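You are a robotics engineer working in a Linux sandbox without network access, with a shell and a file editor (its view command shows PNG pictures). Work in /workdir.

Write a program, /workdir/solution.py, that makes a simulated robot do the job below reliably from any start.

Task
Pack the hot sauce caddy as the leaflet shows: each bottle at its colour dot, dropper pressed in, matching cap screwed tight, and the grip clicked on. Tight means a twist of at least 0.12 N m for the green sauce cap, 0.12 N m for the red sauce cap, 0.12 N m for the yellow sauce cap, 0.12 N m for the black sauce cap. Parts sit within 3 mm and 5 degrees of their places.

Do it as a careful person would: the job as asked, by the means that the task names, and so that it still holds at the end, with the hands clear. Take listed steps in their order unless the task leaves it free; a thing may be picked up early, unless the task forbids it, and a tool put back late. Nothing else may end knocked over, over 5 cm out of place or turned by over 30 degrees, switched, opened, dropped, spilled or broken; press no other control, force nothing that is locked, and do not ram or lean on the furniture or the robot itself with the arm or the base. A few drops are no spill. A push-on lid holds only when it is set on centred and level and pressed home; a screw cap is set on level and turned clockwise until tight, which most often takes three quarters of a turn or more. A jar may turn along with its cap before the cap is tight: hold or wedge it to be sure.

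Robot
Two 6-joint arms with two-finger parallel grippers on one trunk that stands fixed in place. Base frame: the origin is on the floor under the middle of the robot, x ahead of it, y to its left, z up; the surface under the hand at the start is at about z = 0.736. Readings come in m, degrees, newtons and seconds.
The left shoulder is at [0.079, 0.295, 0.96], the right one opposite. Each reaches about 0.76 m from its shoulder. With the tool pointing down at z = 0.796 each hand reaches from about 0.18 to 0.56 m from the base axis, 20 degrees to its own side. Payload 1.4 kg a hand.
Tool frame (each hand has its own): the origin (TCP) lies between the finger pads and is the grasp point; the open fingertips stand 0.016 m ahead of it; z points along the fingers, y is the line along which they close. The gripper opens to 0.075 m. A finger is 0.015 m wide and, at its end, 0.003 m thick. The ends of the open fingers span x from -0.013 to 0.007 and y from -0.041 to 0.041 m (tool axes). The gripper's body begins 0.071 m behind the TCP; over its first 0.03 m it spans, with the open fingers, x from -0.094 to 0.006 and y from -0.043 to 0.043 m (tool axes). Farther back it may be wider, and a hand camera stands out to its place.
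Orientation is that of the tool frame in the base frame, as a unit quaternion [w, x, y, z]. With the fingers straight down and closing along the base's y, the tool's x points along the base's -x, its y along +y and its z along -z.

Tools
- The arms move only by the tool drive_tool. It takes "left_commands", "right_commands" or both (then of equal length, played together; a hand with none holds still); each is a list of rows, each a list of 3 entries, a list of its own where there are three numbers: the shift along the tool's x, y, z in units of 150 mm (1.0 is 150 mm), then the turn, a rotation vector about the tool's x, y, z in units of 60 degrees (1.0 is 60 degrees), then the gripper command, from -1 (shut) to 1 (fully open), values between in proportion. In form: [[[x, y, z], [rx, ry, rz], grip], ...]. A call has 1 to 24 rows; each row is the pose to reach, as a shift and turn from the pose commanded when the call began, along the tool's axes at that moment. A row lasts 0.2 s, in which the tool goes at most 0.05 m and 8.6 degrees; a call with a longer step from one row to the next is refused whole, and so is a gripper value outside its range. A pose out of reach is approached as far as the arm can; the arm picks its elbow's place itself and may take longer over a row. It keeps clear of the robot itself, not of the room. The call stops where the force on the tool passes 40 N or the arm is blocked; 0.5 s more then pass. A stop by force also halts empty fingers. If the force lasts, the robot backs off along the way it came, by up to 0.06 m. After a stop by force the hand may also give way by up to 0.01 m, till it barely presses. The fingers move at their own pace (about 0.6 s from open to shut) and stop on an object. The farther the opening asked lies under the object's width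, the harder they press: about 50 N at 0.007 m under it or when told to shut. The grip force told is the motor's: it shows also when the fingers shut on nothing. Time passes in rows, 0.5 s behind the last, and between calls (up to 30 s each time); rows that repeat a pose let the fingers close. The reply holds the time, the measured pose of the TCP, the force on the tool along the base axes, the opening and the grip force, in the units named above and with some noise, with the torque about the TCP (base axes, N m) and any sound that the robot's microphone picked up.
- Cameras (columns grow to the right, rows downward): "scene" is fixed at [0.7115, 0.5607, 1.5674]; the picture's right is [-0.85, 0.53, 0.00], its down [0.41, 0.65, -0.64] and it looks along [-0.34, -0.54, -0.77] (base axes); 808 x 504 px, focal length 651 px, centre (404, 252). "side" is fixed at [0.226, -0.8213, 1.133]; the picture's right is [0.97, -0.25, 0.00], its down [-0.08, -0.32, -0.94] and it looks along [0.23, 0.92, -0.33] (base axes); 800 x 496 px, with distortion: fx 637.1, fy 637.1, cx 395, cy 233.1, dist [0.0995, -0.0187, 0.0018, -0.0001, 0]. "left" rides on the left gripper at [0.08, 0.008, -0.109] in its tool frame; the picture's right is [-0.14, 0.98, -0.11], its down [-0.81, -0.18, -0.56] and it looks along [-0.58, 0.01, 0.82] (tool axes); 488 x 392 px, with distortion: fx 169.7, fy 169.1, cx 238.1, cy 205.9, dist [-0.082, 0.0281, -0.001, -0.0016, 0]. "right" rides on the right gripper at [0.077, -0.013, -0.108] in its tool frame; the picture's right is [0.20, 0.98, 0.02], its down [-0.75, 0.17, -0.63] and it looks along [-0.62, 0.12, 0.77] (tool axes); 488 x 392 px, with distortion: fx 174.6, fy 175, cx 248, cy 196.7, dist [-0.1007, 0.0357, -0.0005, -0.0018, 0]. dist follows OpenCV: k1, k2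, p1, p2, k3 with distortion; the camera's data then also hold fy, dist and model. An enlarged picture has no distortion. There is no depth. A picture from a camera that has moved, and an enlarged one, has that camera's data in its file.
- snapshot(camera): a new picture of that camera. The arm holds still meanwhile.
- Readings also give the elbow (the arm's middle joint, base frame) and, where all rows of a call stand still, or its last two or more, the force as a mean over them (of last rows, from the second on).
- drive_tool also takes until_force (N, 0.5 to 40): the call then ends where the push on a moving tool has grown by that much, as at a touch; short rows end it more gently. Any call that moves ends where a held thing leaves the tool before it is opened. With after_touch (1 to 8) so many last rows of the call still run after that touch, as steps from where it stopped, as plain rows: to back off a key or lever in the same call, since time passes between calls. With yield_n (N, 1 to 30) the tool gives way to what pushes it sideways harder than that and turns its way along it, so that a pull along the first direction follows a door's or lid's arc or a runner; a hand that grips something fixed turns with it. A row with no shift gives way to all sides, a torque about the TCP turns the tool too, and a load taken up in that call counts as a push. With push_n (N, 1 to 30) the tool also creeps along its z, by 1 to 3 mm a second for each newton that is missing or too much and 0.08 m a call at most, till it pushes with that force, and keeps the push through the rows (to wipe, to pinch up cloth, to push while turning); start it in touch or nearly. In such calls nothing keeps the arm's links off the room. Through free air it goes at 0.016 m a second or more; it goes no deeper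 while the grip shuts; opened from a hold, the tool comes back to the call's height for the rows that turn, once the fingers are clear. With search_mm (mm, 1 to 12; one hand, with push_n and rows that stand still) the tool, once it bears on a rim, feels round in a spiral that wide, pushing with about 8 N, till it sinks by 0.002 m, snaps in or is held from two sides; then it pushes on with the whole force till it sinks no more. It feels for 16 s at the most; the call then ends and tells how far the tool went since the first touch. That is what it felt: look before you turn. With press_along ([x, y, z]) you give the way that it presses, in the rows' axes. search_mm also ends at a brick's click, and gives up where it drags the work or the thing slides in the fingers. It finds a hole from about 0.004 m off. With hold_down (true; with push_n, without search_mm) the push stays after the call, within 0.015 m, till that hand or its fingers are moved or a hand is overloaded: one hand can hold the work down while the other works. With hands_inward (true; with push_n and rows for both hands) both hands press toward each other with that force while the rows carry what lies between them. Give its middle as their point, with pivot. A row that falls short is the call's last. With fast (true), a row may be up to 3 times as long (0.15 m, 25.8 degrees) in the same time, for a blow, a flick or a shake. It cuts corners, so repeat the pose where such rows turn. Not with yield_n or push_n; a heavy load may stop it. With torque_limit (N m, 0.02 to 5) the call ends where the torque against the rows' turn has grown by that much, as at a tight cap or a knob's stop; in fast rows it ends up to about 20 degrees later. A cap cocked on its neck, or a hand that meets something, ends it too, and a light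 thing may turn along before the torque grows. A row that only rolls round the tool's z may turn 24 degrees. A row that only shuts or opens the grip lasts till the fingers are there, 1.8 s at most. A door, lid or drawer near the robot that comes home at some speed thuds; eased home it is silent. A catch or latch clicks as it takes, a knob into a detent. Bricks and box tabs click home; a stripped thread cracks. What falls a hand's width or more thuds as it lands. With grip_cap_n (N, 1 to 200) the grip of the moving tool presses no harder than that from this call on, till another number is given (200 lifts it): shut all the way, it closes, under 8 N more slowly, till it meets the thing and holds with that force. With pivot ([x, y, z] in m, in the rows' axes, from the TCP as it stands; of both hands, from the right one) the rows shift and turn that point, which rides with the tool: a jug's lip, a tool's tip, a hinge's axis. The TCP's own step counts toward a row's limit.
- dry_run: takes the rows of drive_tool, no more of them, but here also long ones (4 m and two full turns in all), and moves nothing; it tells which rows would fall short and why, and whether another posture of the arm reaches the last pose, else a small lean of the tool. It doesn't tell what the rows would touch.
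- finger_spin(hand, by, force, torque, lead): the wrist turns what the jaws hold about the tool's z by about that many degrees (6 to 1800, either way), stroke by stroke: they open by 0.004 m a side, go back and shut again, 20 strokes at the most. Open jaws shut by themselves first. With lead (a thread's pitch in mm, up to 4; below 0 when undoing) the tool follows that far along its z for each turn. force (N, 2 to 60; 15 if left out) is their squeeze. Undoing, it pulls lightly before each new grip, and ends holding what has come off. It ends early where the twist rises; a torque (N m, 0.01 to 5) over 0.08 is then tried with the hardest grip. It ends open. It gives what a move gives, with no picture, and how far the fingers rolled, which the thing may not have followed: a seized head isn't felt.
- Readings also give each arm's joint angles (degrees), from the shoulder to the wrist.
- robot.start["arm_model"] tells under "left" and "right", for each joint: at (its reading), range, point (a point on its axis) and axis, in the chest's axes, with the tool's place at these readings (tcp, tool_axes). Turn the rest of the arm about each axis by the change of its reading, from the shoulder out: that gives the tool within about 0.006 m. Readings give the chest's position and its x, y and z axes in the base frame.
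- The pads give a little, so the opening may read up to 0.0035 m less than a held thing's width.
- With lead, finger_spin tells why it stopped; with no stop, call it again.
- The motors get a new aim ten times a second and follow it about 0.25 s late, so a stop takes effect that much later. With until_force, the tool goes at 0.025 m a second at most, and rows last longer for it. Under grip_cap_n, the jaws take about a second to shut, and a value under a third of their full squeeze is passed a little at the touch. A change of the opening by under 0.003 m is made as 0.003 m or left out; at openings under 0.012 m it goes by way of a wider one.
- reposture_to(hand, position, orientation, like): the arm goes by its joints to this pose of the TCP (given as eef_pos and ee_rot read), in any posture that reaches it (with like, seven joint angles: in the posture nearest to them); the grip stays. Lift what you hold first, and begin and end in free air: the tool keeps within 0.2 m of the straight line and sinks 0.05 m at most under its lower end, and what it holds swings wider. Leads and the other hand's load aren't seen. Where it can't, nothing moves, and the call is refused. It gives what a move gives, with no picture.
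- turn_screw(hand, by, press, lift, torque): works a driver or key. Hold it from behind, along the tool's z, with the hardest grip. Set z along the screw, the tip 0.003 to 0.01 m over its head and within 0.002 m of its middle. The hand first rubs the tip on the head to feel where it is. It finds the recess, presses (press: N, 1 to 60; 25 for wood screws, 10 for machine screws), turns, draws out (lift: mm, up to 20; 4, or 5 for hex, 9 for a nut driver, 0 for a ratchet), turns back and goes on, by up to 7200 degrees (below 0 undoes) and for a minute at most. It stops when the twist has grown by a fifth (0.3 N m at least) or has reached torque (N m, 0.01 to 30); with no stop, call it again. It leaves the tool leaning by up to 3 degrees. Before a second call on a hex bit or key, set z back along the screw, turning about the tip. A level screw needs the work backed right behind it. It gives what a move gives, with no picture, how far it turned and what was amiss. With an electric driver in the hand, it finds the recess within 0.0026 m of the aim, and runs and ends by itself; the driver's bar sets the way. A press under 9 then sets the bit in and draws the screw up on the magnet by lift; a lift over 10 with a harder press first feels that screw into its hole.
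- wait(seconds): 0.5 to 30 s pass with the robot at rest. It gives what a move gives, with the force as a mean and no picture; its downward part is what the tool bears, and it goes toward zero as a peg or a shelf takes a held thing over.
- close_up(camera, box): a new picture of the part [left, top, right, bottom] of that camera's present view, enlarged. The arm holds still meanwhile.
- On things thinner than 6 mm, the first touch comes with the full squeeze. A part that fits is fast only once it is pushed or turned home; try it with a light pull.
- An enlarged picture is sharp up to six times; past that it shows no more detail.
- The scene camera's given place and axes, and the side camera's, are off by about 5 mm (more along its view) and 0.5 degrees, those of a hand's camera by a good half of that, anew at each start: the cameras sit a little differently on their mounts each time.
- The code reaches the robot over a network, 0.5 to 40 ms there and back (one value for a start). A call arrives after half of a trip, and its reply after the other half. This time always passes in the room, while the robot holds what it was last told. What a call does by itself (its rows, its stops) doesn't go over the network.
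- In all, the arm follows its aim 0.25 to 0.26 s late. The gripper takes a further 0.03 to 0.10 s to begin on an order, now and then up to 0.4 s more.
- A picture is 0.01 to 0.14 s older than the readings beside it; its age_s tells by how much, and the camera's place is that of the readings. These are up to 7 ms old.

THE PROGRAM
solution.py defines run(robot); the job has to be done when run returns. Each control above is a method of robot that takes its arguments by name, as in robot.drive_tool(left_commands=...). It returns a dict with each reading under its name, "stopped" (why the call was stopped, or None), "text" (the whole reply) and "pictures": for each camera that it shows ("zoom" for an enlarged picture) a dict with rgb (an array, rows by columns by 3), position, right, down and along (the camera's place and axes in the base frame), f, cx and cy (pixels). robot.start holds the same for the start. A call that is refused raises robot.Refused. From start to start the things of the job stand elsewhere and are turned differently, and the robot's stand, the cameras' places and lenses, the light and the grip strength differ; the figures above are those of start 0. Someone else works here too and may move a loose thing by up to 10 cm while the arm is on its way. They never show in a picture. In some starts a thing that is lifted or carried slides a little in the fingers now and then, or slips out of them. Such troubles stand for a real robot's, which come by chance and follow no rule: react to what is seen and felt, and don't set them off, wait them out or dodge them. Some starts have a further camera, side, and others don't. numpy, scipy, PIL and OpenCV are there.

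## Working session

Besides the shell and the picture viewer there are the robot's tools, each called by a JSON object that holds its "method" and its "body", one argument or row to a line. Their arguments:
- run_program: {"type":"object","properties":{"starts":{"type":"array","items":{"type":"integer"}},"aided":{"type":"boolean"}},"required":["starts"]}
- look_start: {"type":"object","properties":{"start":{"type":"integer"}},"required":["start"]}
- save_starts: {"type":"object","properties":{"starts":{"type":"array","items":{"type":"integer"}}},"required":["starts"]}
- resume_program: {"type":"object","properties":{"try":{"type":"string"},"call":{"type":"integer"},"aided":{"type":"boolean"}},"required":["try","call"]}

Start 0 reads:
time: 0.0
left_eef_pos: [0.3297, 0.2175, 0.9646]
left_ee_rot: [0.0, 0.003, 1.0, 0.0]
left_force: [-0.2, 1.2, -0.3]
left_ft_torque: [0.02, 0.01, -0.03]
left_finger_gap: 0.0749
left_grasp_force: 0.1
left_joint angles: [14.8, 11.5, 0.0, 95.4, 73.1, 90.0, 14.4]
left_elbow: [0.1299, 0.282, 1.219]
right_eef_pos: [0.3181, -0.0896, 0.9652]
right_ee_rot: [-0.004, -0.007, 1.0, 0.005]
right_force: [0.0, 0.1, 0.9]
right_ft_torque: [0.04, 0.03, 0.02]
right_finger_gap: 0.0749
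right_grasp_force: 0.0
right_joint angles: [34.6, 21.4, 0.0, 82.5, 76.1, 89.3, 33.8]
right_elbow: [0.1561, -0.234, 1.2059]
chest position: [0.0001, 0.0, 0.9602]
chest axes: [[1.0, 0.0, 0.0], [0.0, 1.0, 0.0], [0.0, 0.0, 1.0]]
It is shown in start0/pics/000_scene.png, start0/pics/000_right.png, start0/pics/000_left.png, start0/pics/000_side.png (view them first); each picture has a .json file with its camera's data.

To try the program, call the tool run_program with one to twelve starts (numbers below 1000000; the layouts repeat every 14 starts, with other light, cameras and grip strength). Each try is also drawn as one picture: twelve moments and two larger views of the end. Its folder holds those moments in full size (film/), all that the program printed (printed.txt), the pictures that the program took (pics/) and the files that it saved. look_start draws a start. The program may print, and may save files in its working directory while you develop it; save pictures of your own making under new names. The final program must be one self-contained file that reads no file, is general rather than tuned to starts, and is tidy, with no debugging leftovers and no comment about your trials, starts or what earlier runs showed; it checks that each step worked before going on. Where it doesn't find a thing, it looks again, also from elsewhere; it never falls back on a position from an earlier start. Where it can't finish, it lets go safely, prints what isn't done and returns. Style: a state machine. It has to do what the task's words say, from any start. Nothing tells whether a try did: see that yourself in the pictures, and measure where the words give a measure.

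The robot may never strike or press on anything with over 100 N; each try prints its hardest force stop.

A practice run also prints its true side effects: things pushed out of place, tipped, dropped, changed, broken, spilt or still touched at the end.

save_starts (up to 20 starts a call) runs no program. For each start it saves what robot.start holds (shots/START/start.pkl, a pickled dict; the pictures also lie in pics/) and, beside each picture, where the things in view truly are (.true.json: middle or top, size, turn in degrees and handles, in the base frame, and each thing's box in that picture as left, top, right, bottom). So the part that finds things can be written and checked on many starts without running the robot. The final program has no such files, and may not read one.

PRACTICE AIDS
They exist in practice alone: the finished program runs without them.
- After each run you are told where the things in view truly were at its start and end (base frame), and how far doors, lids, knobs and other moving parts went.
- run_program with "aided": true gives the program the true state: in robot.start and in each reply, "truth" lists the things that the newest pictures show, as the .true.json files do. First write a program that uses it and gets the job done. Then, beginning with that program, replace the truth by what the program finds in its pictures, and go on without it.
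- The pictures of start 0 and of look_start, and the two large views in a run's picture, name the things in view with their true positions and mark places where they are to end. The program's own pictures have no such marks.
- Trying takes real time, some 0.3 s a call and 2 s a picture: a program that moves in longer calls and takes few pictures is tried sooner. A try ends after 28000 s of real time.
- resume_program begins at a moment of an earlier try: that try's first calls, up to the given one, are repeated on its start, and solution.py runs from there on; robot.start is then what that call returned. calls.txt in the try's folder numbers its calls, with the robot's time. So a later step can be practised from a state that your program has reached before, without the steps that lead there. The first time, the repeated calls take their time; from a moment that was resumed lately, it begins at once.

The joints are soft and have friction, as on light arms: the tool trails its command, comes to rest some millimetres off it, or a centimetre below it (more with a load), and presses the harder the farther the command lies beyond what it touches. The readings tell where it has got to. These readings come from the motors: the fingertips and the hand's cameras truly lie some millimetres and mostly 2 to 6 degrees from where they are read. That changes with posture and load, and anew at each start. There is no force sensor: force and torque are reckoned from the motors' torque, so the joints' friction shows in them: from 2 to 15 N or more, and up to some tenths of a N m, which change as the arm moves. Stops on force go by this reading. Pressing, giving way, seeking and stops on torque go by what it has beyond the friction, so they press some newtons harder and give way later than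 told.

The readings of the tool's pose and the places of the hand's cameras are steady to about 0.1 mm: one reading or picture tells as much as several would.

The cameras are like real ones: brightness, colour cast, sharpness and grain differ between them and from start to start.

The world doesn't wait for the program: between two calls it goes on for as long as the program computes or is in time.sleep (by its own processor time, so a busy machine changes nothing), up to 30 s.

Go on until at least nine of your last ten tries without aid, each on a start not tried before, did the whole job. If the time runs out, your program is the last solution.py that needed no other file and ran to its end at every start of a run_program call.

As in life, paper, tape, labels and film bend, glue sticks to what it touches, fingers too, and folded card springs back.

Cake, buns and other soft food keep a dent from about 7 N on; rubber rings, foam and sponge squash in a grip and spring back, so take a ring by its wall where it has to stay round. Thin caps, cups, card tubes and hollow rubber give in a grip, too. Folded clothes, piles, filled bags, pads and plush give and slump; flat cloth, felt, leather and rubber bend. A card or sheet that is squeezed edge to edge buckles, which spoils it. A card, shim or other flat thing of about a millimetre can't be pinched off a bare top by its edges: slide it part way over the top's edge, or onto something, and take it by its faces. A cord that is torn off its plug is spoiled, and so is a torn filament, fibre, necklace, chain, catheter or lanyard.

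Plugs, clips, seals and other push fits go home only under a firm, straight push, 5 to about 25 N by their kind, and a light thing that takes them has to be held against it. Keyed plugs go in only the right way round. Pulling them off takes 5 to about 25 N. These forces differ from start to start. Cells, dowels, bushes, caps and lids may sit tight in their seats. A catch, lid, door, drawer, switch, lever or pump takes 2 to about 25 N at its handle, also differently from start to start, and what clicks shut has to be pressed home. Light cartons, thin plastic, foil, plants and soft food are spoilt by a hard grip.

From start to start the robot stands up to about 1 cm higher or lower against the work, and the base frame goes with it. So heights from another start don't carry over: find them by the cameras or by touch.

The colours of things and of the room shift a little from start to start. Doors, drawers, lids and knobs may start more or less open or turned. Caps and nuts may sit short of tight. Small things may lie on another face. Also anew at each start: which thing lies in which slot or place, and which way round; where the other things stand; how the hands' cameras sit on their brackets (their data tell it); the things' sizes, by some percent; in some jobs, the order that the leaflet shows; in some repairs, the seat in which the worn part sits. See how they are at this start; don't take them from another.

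```bash
cd /workdir; ls -laR . | head -50; cat start0/pics/*.json; nproc; free -g; python3 -V; pip list 2>/dev/null
```

```text
.:
total 16
drwxr-xr-x  4 agent agent 4096 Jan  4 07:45 .
drwxr-xr-x 22 root  root  4096 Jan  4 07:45 ..
drwxr-xr-x  2 agent agent 4096 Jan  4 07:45 pics
drwxr-xr-x  3 agent agent 4096 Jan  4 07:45 start0

./pics:
total 8
drwxr-xr-x 2 agent agent 4096 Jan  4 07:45 .
drwxr-xr-x 4 agent agent 4096 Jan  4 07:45 ..

./start0:
total 12
drwxr-xr-x 3 agent agent 4096 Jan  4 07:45 .
drwxr-xr-x 4 agent agent 4096 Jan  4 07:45 ..
drwxr-xr-x 2 agent agent 4096 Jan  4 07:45 pics

./start0/pics:
total 1860
drwxr-xr-x 2 agent agent   4096 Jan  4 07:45 .
drwxr-xr-x 3 agent agent   4096 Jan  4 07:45 ..
-rw-r--r-- 1 agent agent    275 Jan  1  1970 000_left.json
-rw-r--r-- 1 agent agent 300388 Jan  1  1970 000_left.png
-rw-r--r-- 1 agent agent    277 Jan  1  1970 000_right.json
-rw-r--r-- 1 agent agent 268973 Jan  1  1970 000_right.png
-rw-r--r-- 1 agent agent    198 Jan  1  1970 000_scene.json
-rw-r--r-- 1 agent agent 699312 Jan  1  1970 000_scene.png
-rw-r--r-- 1 agent agent    274 Jan  1  1970 000_side.json
-rw-r--r-- 1 agent agent 604002 Jan  1  1970 000_side.png
{"position": [0.2488, 0.2245, 1.0745], "right": [0.1421, 0.9834, 0.1122], "down": [0.8057, -0.1809, 0.564], "along": [0.5749, 0.0102, -0.8181], "f": 169.7, "cx": 238.1, "cy": 205.9, "fy": 169.1, "dist": [-0.082, 0.0281, -0.001, -0.0016, 0], "model": "radial", "age_s": 0.026}{"position": [0.2413, -0.1048, 1.074], "right": [-0.2185, 0.9758, -0.0063], "down": [0.7563, 0.1734, 0.6308], "along": [0.6166, 0.133, -0.776], "f": 174.6, "cx": 248.0, "cy": 196.7, "fy": 175.0, "dist": [-0.1007, 0.0357, -0.0005, -0.0018, 0], "model": "radial", "age_s": 0.026}{"position": [0.7115, 0.5607, 1.5674], "right": [-0.8487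, 0.5289, 0.0], "down": [0.4079, 0.6545, -0.6366], "along": [-0.3367, -0.5403, -0.7712], "f": 650.6, "cx": 404.0, "cy": 252.0, "age_s": 0.039}{"position": [0.226, -0.8213, 1.133], "right": [0.9689, -0.2475, 0.0], "down": [-0.0812, -0.318, -0.9446], "along": [0.2338, 0.9152, -0.3282], "f": 637.1, "cx": 395.0, "cy": 233.1, "fy": 637.1, "dist": [0.0995, -0.0187, 0.0018, -0.0001, 0], "model": "radial", "age_s": 0.03}2
               total        used        free      shared  buff/cache   available
Mem:               3           0           3           0           0           3
Swap:              0           0           0
Python 3.13.15
```

View /workdir/start0/pics/000_scene.png

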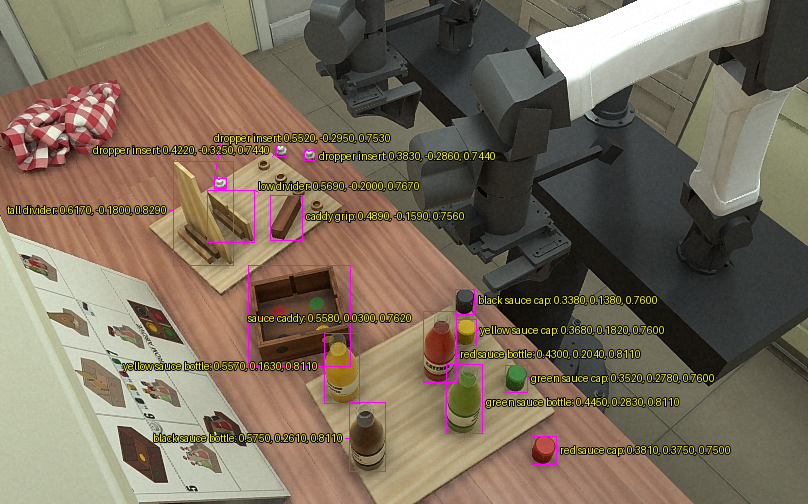

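View /workdir/start0/pics/000_right.png

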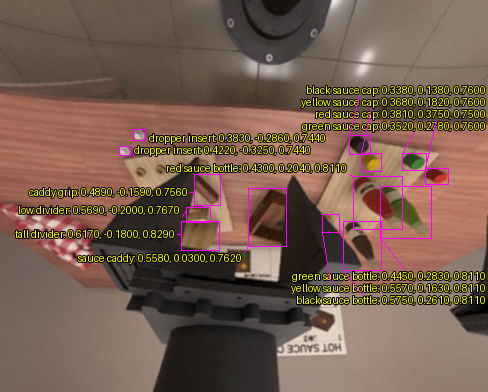

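View /workdir/start0/pics/000_left.png

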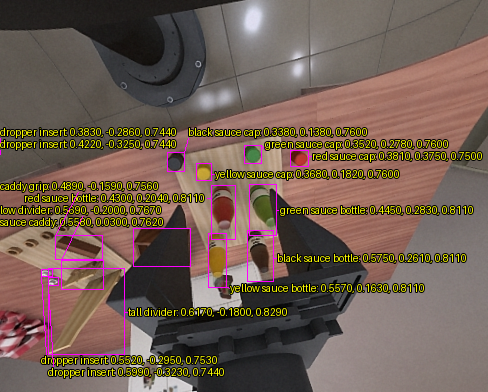

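View /workdir/start0/pics/000_side.png

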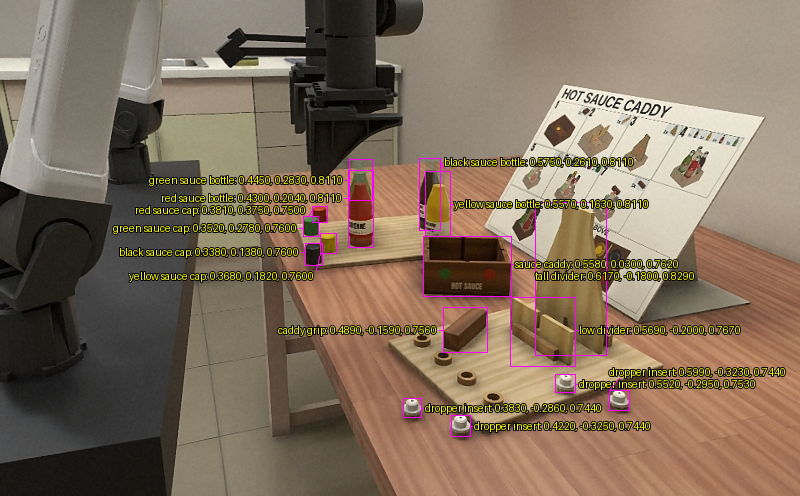

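{"method": "save_starts", "body": {
  "starts": [0,1,2,3,4,5,6,7,8,9,10,11,12,13]
}}

```text
shots/0: start.pkl, pics/000_scene.true.json, pics/000_right.true.json, pics/000_left.true.json, pics/000_side.true.json
shots/1: start.pkl, pics/000_scene.true.json, pics/000_right.true.json, pics/000_left.true.json, pics/000_side.true.json
shots/2: start.pkl, pics/000_scene.true.json, pics/000_right.true.json, pics/000_left.true.json, pics/000_side.true.json
shots/3: start.pkl, pics/000_scene.true.json, pics/000_right.true.json, pics/000_left.true.json, pics/000_side.true.json
shots/4: start.pkl, pics/000_scene.true.json, pics/000_right.true.json, pics/000_left.true.json, pics/000_side.true.json
shots/5: start.pkl, pics/000_scene.true.json, pics/000_right.true.json, pics/000_left.true.json, pics/000_side.true.json
shots/6: start.pkl, pics/000_scene.true.json, pics/000_right.true.json, pics/000_left.true.json, pics/000_side.true.json
shots/7: start.pkl, pics/000_scene.true.json, pics/000_right.true.json, pics/000_left.true.json, pics/000_side.true.json
shots/8: start.pkl, pics/000_scene.true.json, pics/000_right.true.json, pics/000_left.true.json, pics/000_side.true.json
shots/9: start.pkl, pics/000_scene.true.json, pics/000_right.true.json, pics/000_left.true.json, pics/000_side.true.json
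shots/10: start.pkl, pics/000_scene.true.json, pics/000_right.true.json, pics/000_left.true.json, pics/000_side.true.json
shots/11: start.pkl, pics/000_scene.true.json, pics/000_right.true.json, pics/000_left.true.json, pics/000_side.true.json
shots/12: start.pkl, pics/000_scene.true.json, pics/000_right.true.json, pics/000_left.true.json, pics/000_side.true.json
shots/13: start.pkl, pics/000_scene.true.json, pics/000_right.true.json, pics/000_left.true.json, pics/000_side.true.json
```

```bash
cd /workdir; ls -R shots/0 shots/1; cat shots/0/pics/000_scene.true.json; echo; cat shots/0/pics/000_side.true.json; python3 -c "
import pickle
d=pickle.load(open('shots/0/start.pkl','rb'))
for k,v in d.items():
    if k=='pictures':
        for c,p in v.items(): print(c,{a:(b if a!='rgb' else b.shape) for a,b in p.items()})
    else: print(k,repr(v))
"; ls $(python3 -c "import numpy,os;print(os.path.dirname(os.path.dirname(numpy.__file__)))")
```

```text
shots/0:
pics
start.pkl

shots/0/pics:
000_left.json
000_left.png
000_left.true.json
000_right.json
000_right.png
000_right.true.json
000_scene.json
000_scene.png
000_scene.true.json
000_side.json
000_side.png
000_side.true.json

shots/1:
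pics
start.pkl

shots/1/pics:
000_left.json
000_left.png
000_left.true.json
000_right.json
000_right.png
000_right.true.json
000_scene.json
000_scene.png
000_scene.true.json
000_side.json
000_side.png
000_side.true.json
{"time_s": 0.0, "things": [{"name": "sauce caddy", "centre": [0.558, 0.03, 0.762], "size": [0.125, 0.114, 0.052], "yaw": -17.0, "tilt": 0, "foot_top_z": [0.735, 0.788], "box": [248, 265, 350, 366]}, {"name": "low divider", "centre": [0.569, -0.2, 0.767], "size": [0.105, 0.006, 0.044], "yaw": 104.0, "tilt": 0, "foot_top_z": [0.745, 0.789], "box": [207, 190, 254, 242]}, {"name": "tall divider", "centre": [0.617, -0.18, 0.829], "size": [0.117, 0.006, 0.167], "yaw": 103.0, "tilt": 0, "foot_top_z": [0.745, 0.912], "box": [173, 161, 233, 265]}, {"name": "green sauce bottle", "centre": [0.445, 0.283, 0.811], "size": [0.042, 0.042, 0.131], "yaw": 23.0, "tilt": 0, "foot_top_z": [0.745, 0.876], "box": [446, 364, 482, 433]}, {"name": "red sauce bottle", "centre": [0.43, 0.204, 0.811], "size": [0.042, 0.042, 0.131], "yaw": 142.0, "tilt": 0, "foot_top_z": [0.745, 0.876], "box": [423, 311, 456, 382]}, {"name": "yellow sauce bottle", "centre": [0.557, 0.163, 0.811], "size": [0.042, 0.042, 0.131], "yaw": -61.0, "tilt": 0, "foot_top_z": [0.745, 0.876], "box": [324, 333, 359, 403]}, {"name": "black sauce bottle", "centre": [0.575, 0.261, 0.811], "size": [0.042, 0.042, 0.131], "yaw": 97.0, "tilt": 0, "foot_top_z": [0.745, 0.876], "box": [349, 402, 385, 471]}, {"name": "caddy grip", "centre": [0.489, -0.159, 0.756], "size": [0.08, 0.021, 0.023], "yaw": -138.0, "tilt": 0, "foot_top_z": [0.745, 0.768], "box": [270, 195, 302, 240]}, {"name": "dropper insert", "centre": [0.422, -0.325, 0.744], "size": [0.019, 0.019, 0.017], "yaw": -19.0, "tilt": 0, "foot_top_z": [0.735, 0.752],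 "box": [276, 145, 287, 156]}, {"name": "green sauce cap", "centre": [0.352, 0.278, 0.76], "size": [0.027, 0.027, 0.028], "yaw": -94.0, "tilt": 0, "foot_top_z": [0.745, 0.774], "box": [505, 365, 527, 392]}, {"name": "dropper insert", "centre": [0.383, -0.286, 0.744], "size": [0.019, 0.019, 0.017], "yaw": -66.0, "tilt": 0, "foot_top_z": [0.735, 0.752], "box": [304, 150, 315, 160]}, {"name": "red sauce cap", "centre": [0.381, 0.375, 0.75], "size": [0.027, 0.027, 0.028], "yaw": -63.0, "tilt": 0, "foot_top_z": [0.735, 0.764], "box": [531, 436, 556, 464]}, {"name": "dropper insert", "centre": [0.552, -0.295, 0.753], "size": [0.019, 0.019, 0.017], "yaw": -171.0, "tilt": 0, "foot_top_z": [0.745, 0.762], "box": [214, 178, 226, 188]}, {"name": "yellow sauce cap", "centre": [0.368, 0.182, 0.76], "size": [0.027, 0.027, 0.028], "yaw": -41.0, "tilt": 0, "foot_top_z": [0.745, 0.774], "box": [456, 319, 476, 345]}, {"name": "dropper insert", "centre": [0.599, -0.323, 0.744], "size": [0.019, 0.019, 0.017], "yaw": 120.0, "tilt": 0, "foot_top_z": [0.735, 0.752]}, {"name": "black sauce cap", "centre": [0.338, 0.138, 0.76], "size": [0.027, 0.027, 0.028], "yaw": -128.0, "tilt": 0, "foot_top_z": [0.745, 0.774], "box": [455, 289, 474, 314]}]}
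{"time_s": 0.0, "things": [{"name": "sauce caddy", "centre": [0.558, 0.03, 0.762], "size": [0.125, 0.114, 0.052], "yaw": -17.0, "tilt": 0, "foot_top_z": [0.735, 0.788], "box": [423, 236, 511, 296]}, {"name": "low divider", "centre": [0.569, -0.2, 0.767], "size": [0.105, 0.006, 0.044], "yaw": 104.0, "tilt": 0, "foot_top_z": [0.745, 0.789], "box": [510, 297, 575, 366]}, {"name": "tall divider", "centre": [0.617, -0.18, 0.829], "size": [0.117, 0.006, 0.167], "yaw": 103.0, "tilt": 0, "foot_top_z": [0.745, 0.912], "box": [535, 202, 606, 355]}, {"name": "green sauce bottle", "centre": [0.445, 0.283, 0.811], "size": [0.042, 0.042, 0.131], "yaw": 23.0, "tilt": 0, "foot_top_z": [0.745, 0.876], "box": [349, 159, 372, 200]}, {"name": "red sauce bottle", "centre": [0.43, 0.204, 0.811], "size": [0.042, 0.042, 0.131], "yaw": 142.0, "tilt": 0, "foot_top_z": [0.745, 0.876], "box": [348, 170, 373, 247]}, {"name": "yellow sauce bottle", "centre": [0.557, 0.163, 0.811], "size": [0.042, 0.042, 0.131], "yaw": -61.0, "tilt": 0, "foot_top_z": [0.745, 0.876], "box": [425, 171, 450, 236]}, {"name": "black sauce bottle", "centre": [0.575, 0.261, 0.811], "size": [0.042, 0.042, 0.131], "yaw": 97.0, "tilt": 0, "foot_top_z": [0.745, 0.876], "box": [419, 158, 440, 230]}, {"name": "caddy grip", "centre": [0.489, -0.159, 0.756], "size": [0.08, 0.021, 0.023], "yaw": -138.0, "tilt": 0, "foot_top_z": [0.745, 0.768], "box": [443, 307, 487, 352]}, {"name": "dropper insert", "centre": [0.422, -0.325, 0.744], "size": [0.019, 0.019, 0.017], "yaw": -19.0, "tilt": 0, "foot_top_z": [0.735, 0.752], "box": [451, 415, 470, 436]}, {"name": "green sauce cap", "centre": [0.352, 0.278, 0.76], "size": [0.027, 0.027, 0.028], "yaw": -94.0, "tilt": 0, "foot_top_z": [0.745, 0.774], "box": [303, 216, 318, 236]}, {"name": "dropper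 insert", "centre": [0.383, -0.286, 0.744], "size": [0.019, 0.019, 0.017], "yaw": -66.0, "tilt": 0, "foot_top_z": [0.735, 0.752], "box": [403, 398, 421, 417]}, {"name": "red sauce cap", "centre": [0.381, 0.375, 0.75], "size": [0.027, 0.027, 0.028], "yaw": -63.0, "tilt": 0, "foot_top_z": [0.735, 0.764], "box": [312, 206, 327, 222]}, {"name": "dropper insert", "centre": [0.552, -0.295, 0.753], "size": [0.019, 0.019, 0.017], "yaw": -171.0, "tilt": 0, "foot_top_z": [0.745, 0.762], "box": [555, 374, 575, 392]}, {"name": "yellow sauce cap", "centre": [0.368, 0.182, 0.76], "size": [0.027, 0.027, 0.028], "yaw": -41.0, "tilt": 0, "foot_top_z": [0.745, 0.774], "box": [320, 233, 336, 253]}, {"name": "dropper insert", "centre": [0.599, -0.323, 0.744], "size": [0.019, 0.019, 0.017], "yaw": 120.0, "tilt": 0, "foot_top_z": [0.735, 0.752], "box": [609, 390, 629, 410]}, {"name": "black sauce cap", "centre": [0.338, 0.138, 0.76], "size": [0.027, 0.027, 0.028], "yaw": -128.0, "tilt": 0, "foot_top_z": [0.745, 0.774], "box": [305, 243, 322, 265]}]}stopped None
text 'time: 0.0\nleft_eef_pos: [0.3297, 0.2175, 0.9646]\nleft_ee_rot: [0.0, 0.003, 1.0, 0.0]\nleft_force: [-0.2, 1.2, -0.3]\nleft_ft_torque: [0.02, 0.01, -0.03]\nleft_finger_gap: 0.0749\nleft_grasp_force: 0.1\nleft_joint angles: [14.8, 11.5, 0.0, 95.4, 73.1, 90.0, 14.4]\nleft_elbow: [0.1299, 0.282, 1.219]\nright_eef_pos: [0.3181, -0.0896, 0.9652]\nright_ee_rot: [-0.004, -0.007, 1.0, 0.005]\nright_force: [0.0, 0.1, 0.9]\nright_ft_torque: [0.04, 0.03, 0.02]\nright_finger_gap: 0.0749\nright_grasp_force: 0.0\nright_joint angles: [34.6, 21.4, 0.0, 82.5, 76.1, 89.3, 33.8]\nright_elbow: [0.1561, -0.234, 1.2059]\nchest position: [0.0001, 0.0, 0.9602]\nchest axes: [[1.0, 0.0, 0.0], [0.0, 1.0, 0.0], [0.0, 0.0, 1.0]]'
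time 0.0
left_eef_pos [0.3297, 0.2175, 0.9646]
left_ee_rot [0.0, 0.003, 1.0, 0.0]
left_force [-0.2, 1.2, -0.3]
left_ft_torque [0.02, 0.01, -0.03]
left_finger_gap 0.0749
left_grasp_force 0.1
left_joint angles [14.8, 11.5, 0.0, 95.4, 73.1, 90.0, 14.4]
left_elbow [0.1299, 0.282, 1.219]
right_eef_pos [0.3181, -0.0896, 0.9652]
right_ee_rot [-0.004, -0.007, 1.0, 0.005]
right_force [0.0, 0.1, 0.9]
right_ft_torque [0.04, 0.03, 0.02]
right_finger_gap 0.0749
right_grasp_force 0.0
right_joint angles [34.6, 21.4, 0.0, 82.5, 76.1, 89.3, 33.8]
right_elbow [0.1561, -0.234, 1.2059]
chest position [0.0001, 0.0, 0.9602]
chest axes [[1.0, 0.0, 0.0], [0.0, 1.0, 0.0], [0.0, 0.0, 1.0]]
scene {'position': array([0.7115, 0.5607, 1.5674]), 'right': array([-0.8487,  0.5289,  0.    ]), 'down': array([ 0.4079,  0.6545, -0.6366]), 'along': array([-0.3367, -0.5403, -0.7712]), 'f': 650.6, 'cx': 404.0, 'cy': 252.0, 'age_s': 0.039, 'rgb': (504, 808, 3)}
right {'position': array([ 0.2413, -0.1048,  1.074 ]), 'right': array([-0.2185,  0.9758, -0.0063]), 'down': array([0.7563, 0.1734, 0.6308]), 'along': array([ 0.6166,  0.133 , -0.776 ]), 'f': 174.6, 'cx': 248.0, 'cy': 196.7, 'fy': 175.0, 'dist': array([-0.1007,  0.0357, -0.0005, -0.0018,  0.    ]), 'model': 'radial', 'age_s': 0.026, 'rgb': (392, 488, 3)}
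left {'position': array([0.2488, 0.2245, 1.0745]), 'right': array([0.1421, 0.9834, 0.1122]), 'down': array([ 0.8057, -0.1809,  0.564 ]), 'along': array([ 0.5749,  0.0102, -0.8181]), 'f': 169.7, 'cx': 238.1, 'cy': 205.9, 'fy': 169.1, 'dist': array([-0.082 ,  0.0281, -0.001 , -0.0016,  0.    ]), 'model': 'radial', 'age_s': 0.026, 'rgb': (392, 488, 3)}
side {'position': array([ 0.226 , -0.8213,  1.133 ]), 'right': array([ 0.9689, -0.2475,  0.    ]), 'down': array([-0.0812, -0.318 , -0.9446]), 'along': array([ 0.2338,  0.9152, -0.3282]), 'f': 637.1, 'cx': 395.0, 'cy': 233.1, 'fy': 637.1, 'dist': array([ 0.0995, -0.0187,  0.0018, -0.0001,  0.    ]), 'model': 'radial', 'age_s': 0.03, 'rgb': (496, 800, 3)}
arm_model {'left': {'at': [14.75, 11.46, 0.0, 95.43, 73.11, 89.96, 14.43], 'range': [[-148.0, 173.0], [-88.0, 118.0], [0.0, 0.0], [2.0, 175.0], [-88.0, 88.0], [2.0, 178.0], [-118.0, 118.0]], 'point': [[0.06, 0.3, -0.0409], [0.0793, 0.2949, 0.0], [0.0793, 0.2949, 0.0], [0.1301, 0.2815, 0.2587], [0.3736, 0.2174, 0.2449], [0.4118, 0.2074, 0.1709], [0.3736, 0.2174, 0.1356]], 'axis': [[0.0, 0.0, -1.0], [0.2546, 0.967, 0.0], [0.0, 0.0, 0.0], [0.2546, 0.967, 0.0], [0.2546, 0.967, 0.0], [0.967, -0.2546, 0.0], [0.0002, 0.0007, 1.0]], 'slides': [False, False, False, False, False, False, False], 'tcp': [0.3296, 0.2175, 0.0047], 'tool_axes': [[-1.0, 0.0057, 0.0002], [0.0057, 1.0, -0.0007], [-0.0002, -0.0007, -1.0]]}, 'right': {'at': [34.59, 21.4, 0.0, 82.49, 76.15, 89.29, 33.78], 'range': [[-148.0, 173.0], [-88.0, 118.0], [0.0, 0.0], [2.0, 175.0], [-88.0, 88.0], [2.0, 178.0], [-118.0, 118.0]], 'point': [[0.06, -0.3, -0.0409], [0.0765, -0.2886, 0.0], [0.0765, -0.2886, 0.0], [0.1558, -0.2339, 0.2458], [0.3634, -0.0907, 0.2452], [0.3959, -0.0684, 0.1712], [0.3631, -0.0904, 0.1359]], 'axis':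 [[0.0, 0.0, 1.0], [-0.5677, 0.8232, 0.0], [0.0, 0.0, 0.0], [-0.5677, 0.8232, 0.0], [-0.5677, 0.8232, 0.0], [-0.8232, -0.5677, 0.0008], [-0.0076, 0.0097, -0.9999]], 'slides': [False, False, False, False, False, False, False], 'tcp': [0.3181, -0.0898, 0.0052], 'tool_axes': [[-0.9999, -0.0142, 0.0075], [-0.0141, 0.9999, 0.0098], [-0.0076, 0.0097, -0.9999]]}}
OpenGL
PIL
__pycache__
absl
absl_py-2.2.2.dist-info
etils
etils-1.12.0.dist-info
fsspec
fsspec-2024.12.0.dist-info
glfw
glfw-2.10.0.dist-info
importlib_resources
importlib_resources-6.4.4.dist-info
mujoco
mujoco-3.10.0.dist-info
mujoco.libs
numpy
numpy-2.3.5.dist-info
numpy.libs
pillow-12.3.0.dist-info
pillow.libs
pyopengl-3.1.10.dist-info
scipy
scipy-1.16.1.dist-info
scipy.libs
typing_extensions-4.15.0.dist-info
typing_extensions.py
zipp
zipp-3.21.0.dist-info
```

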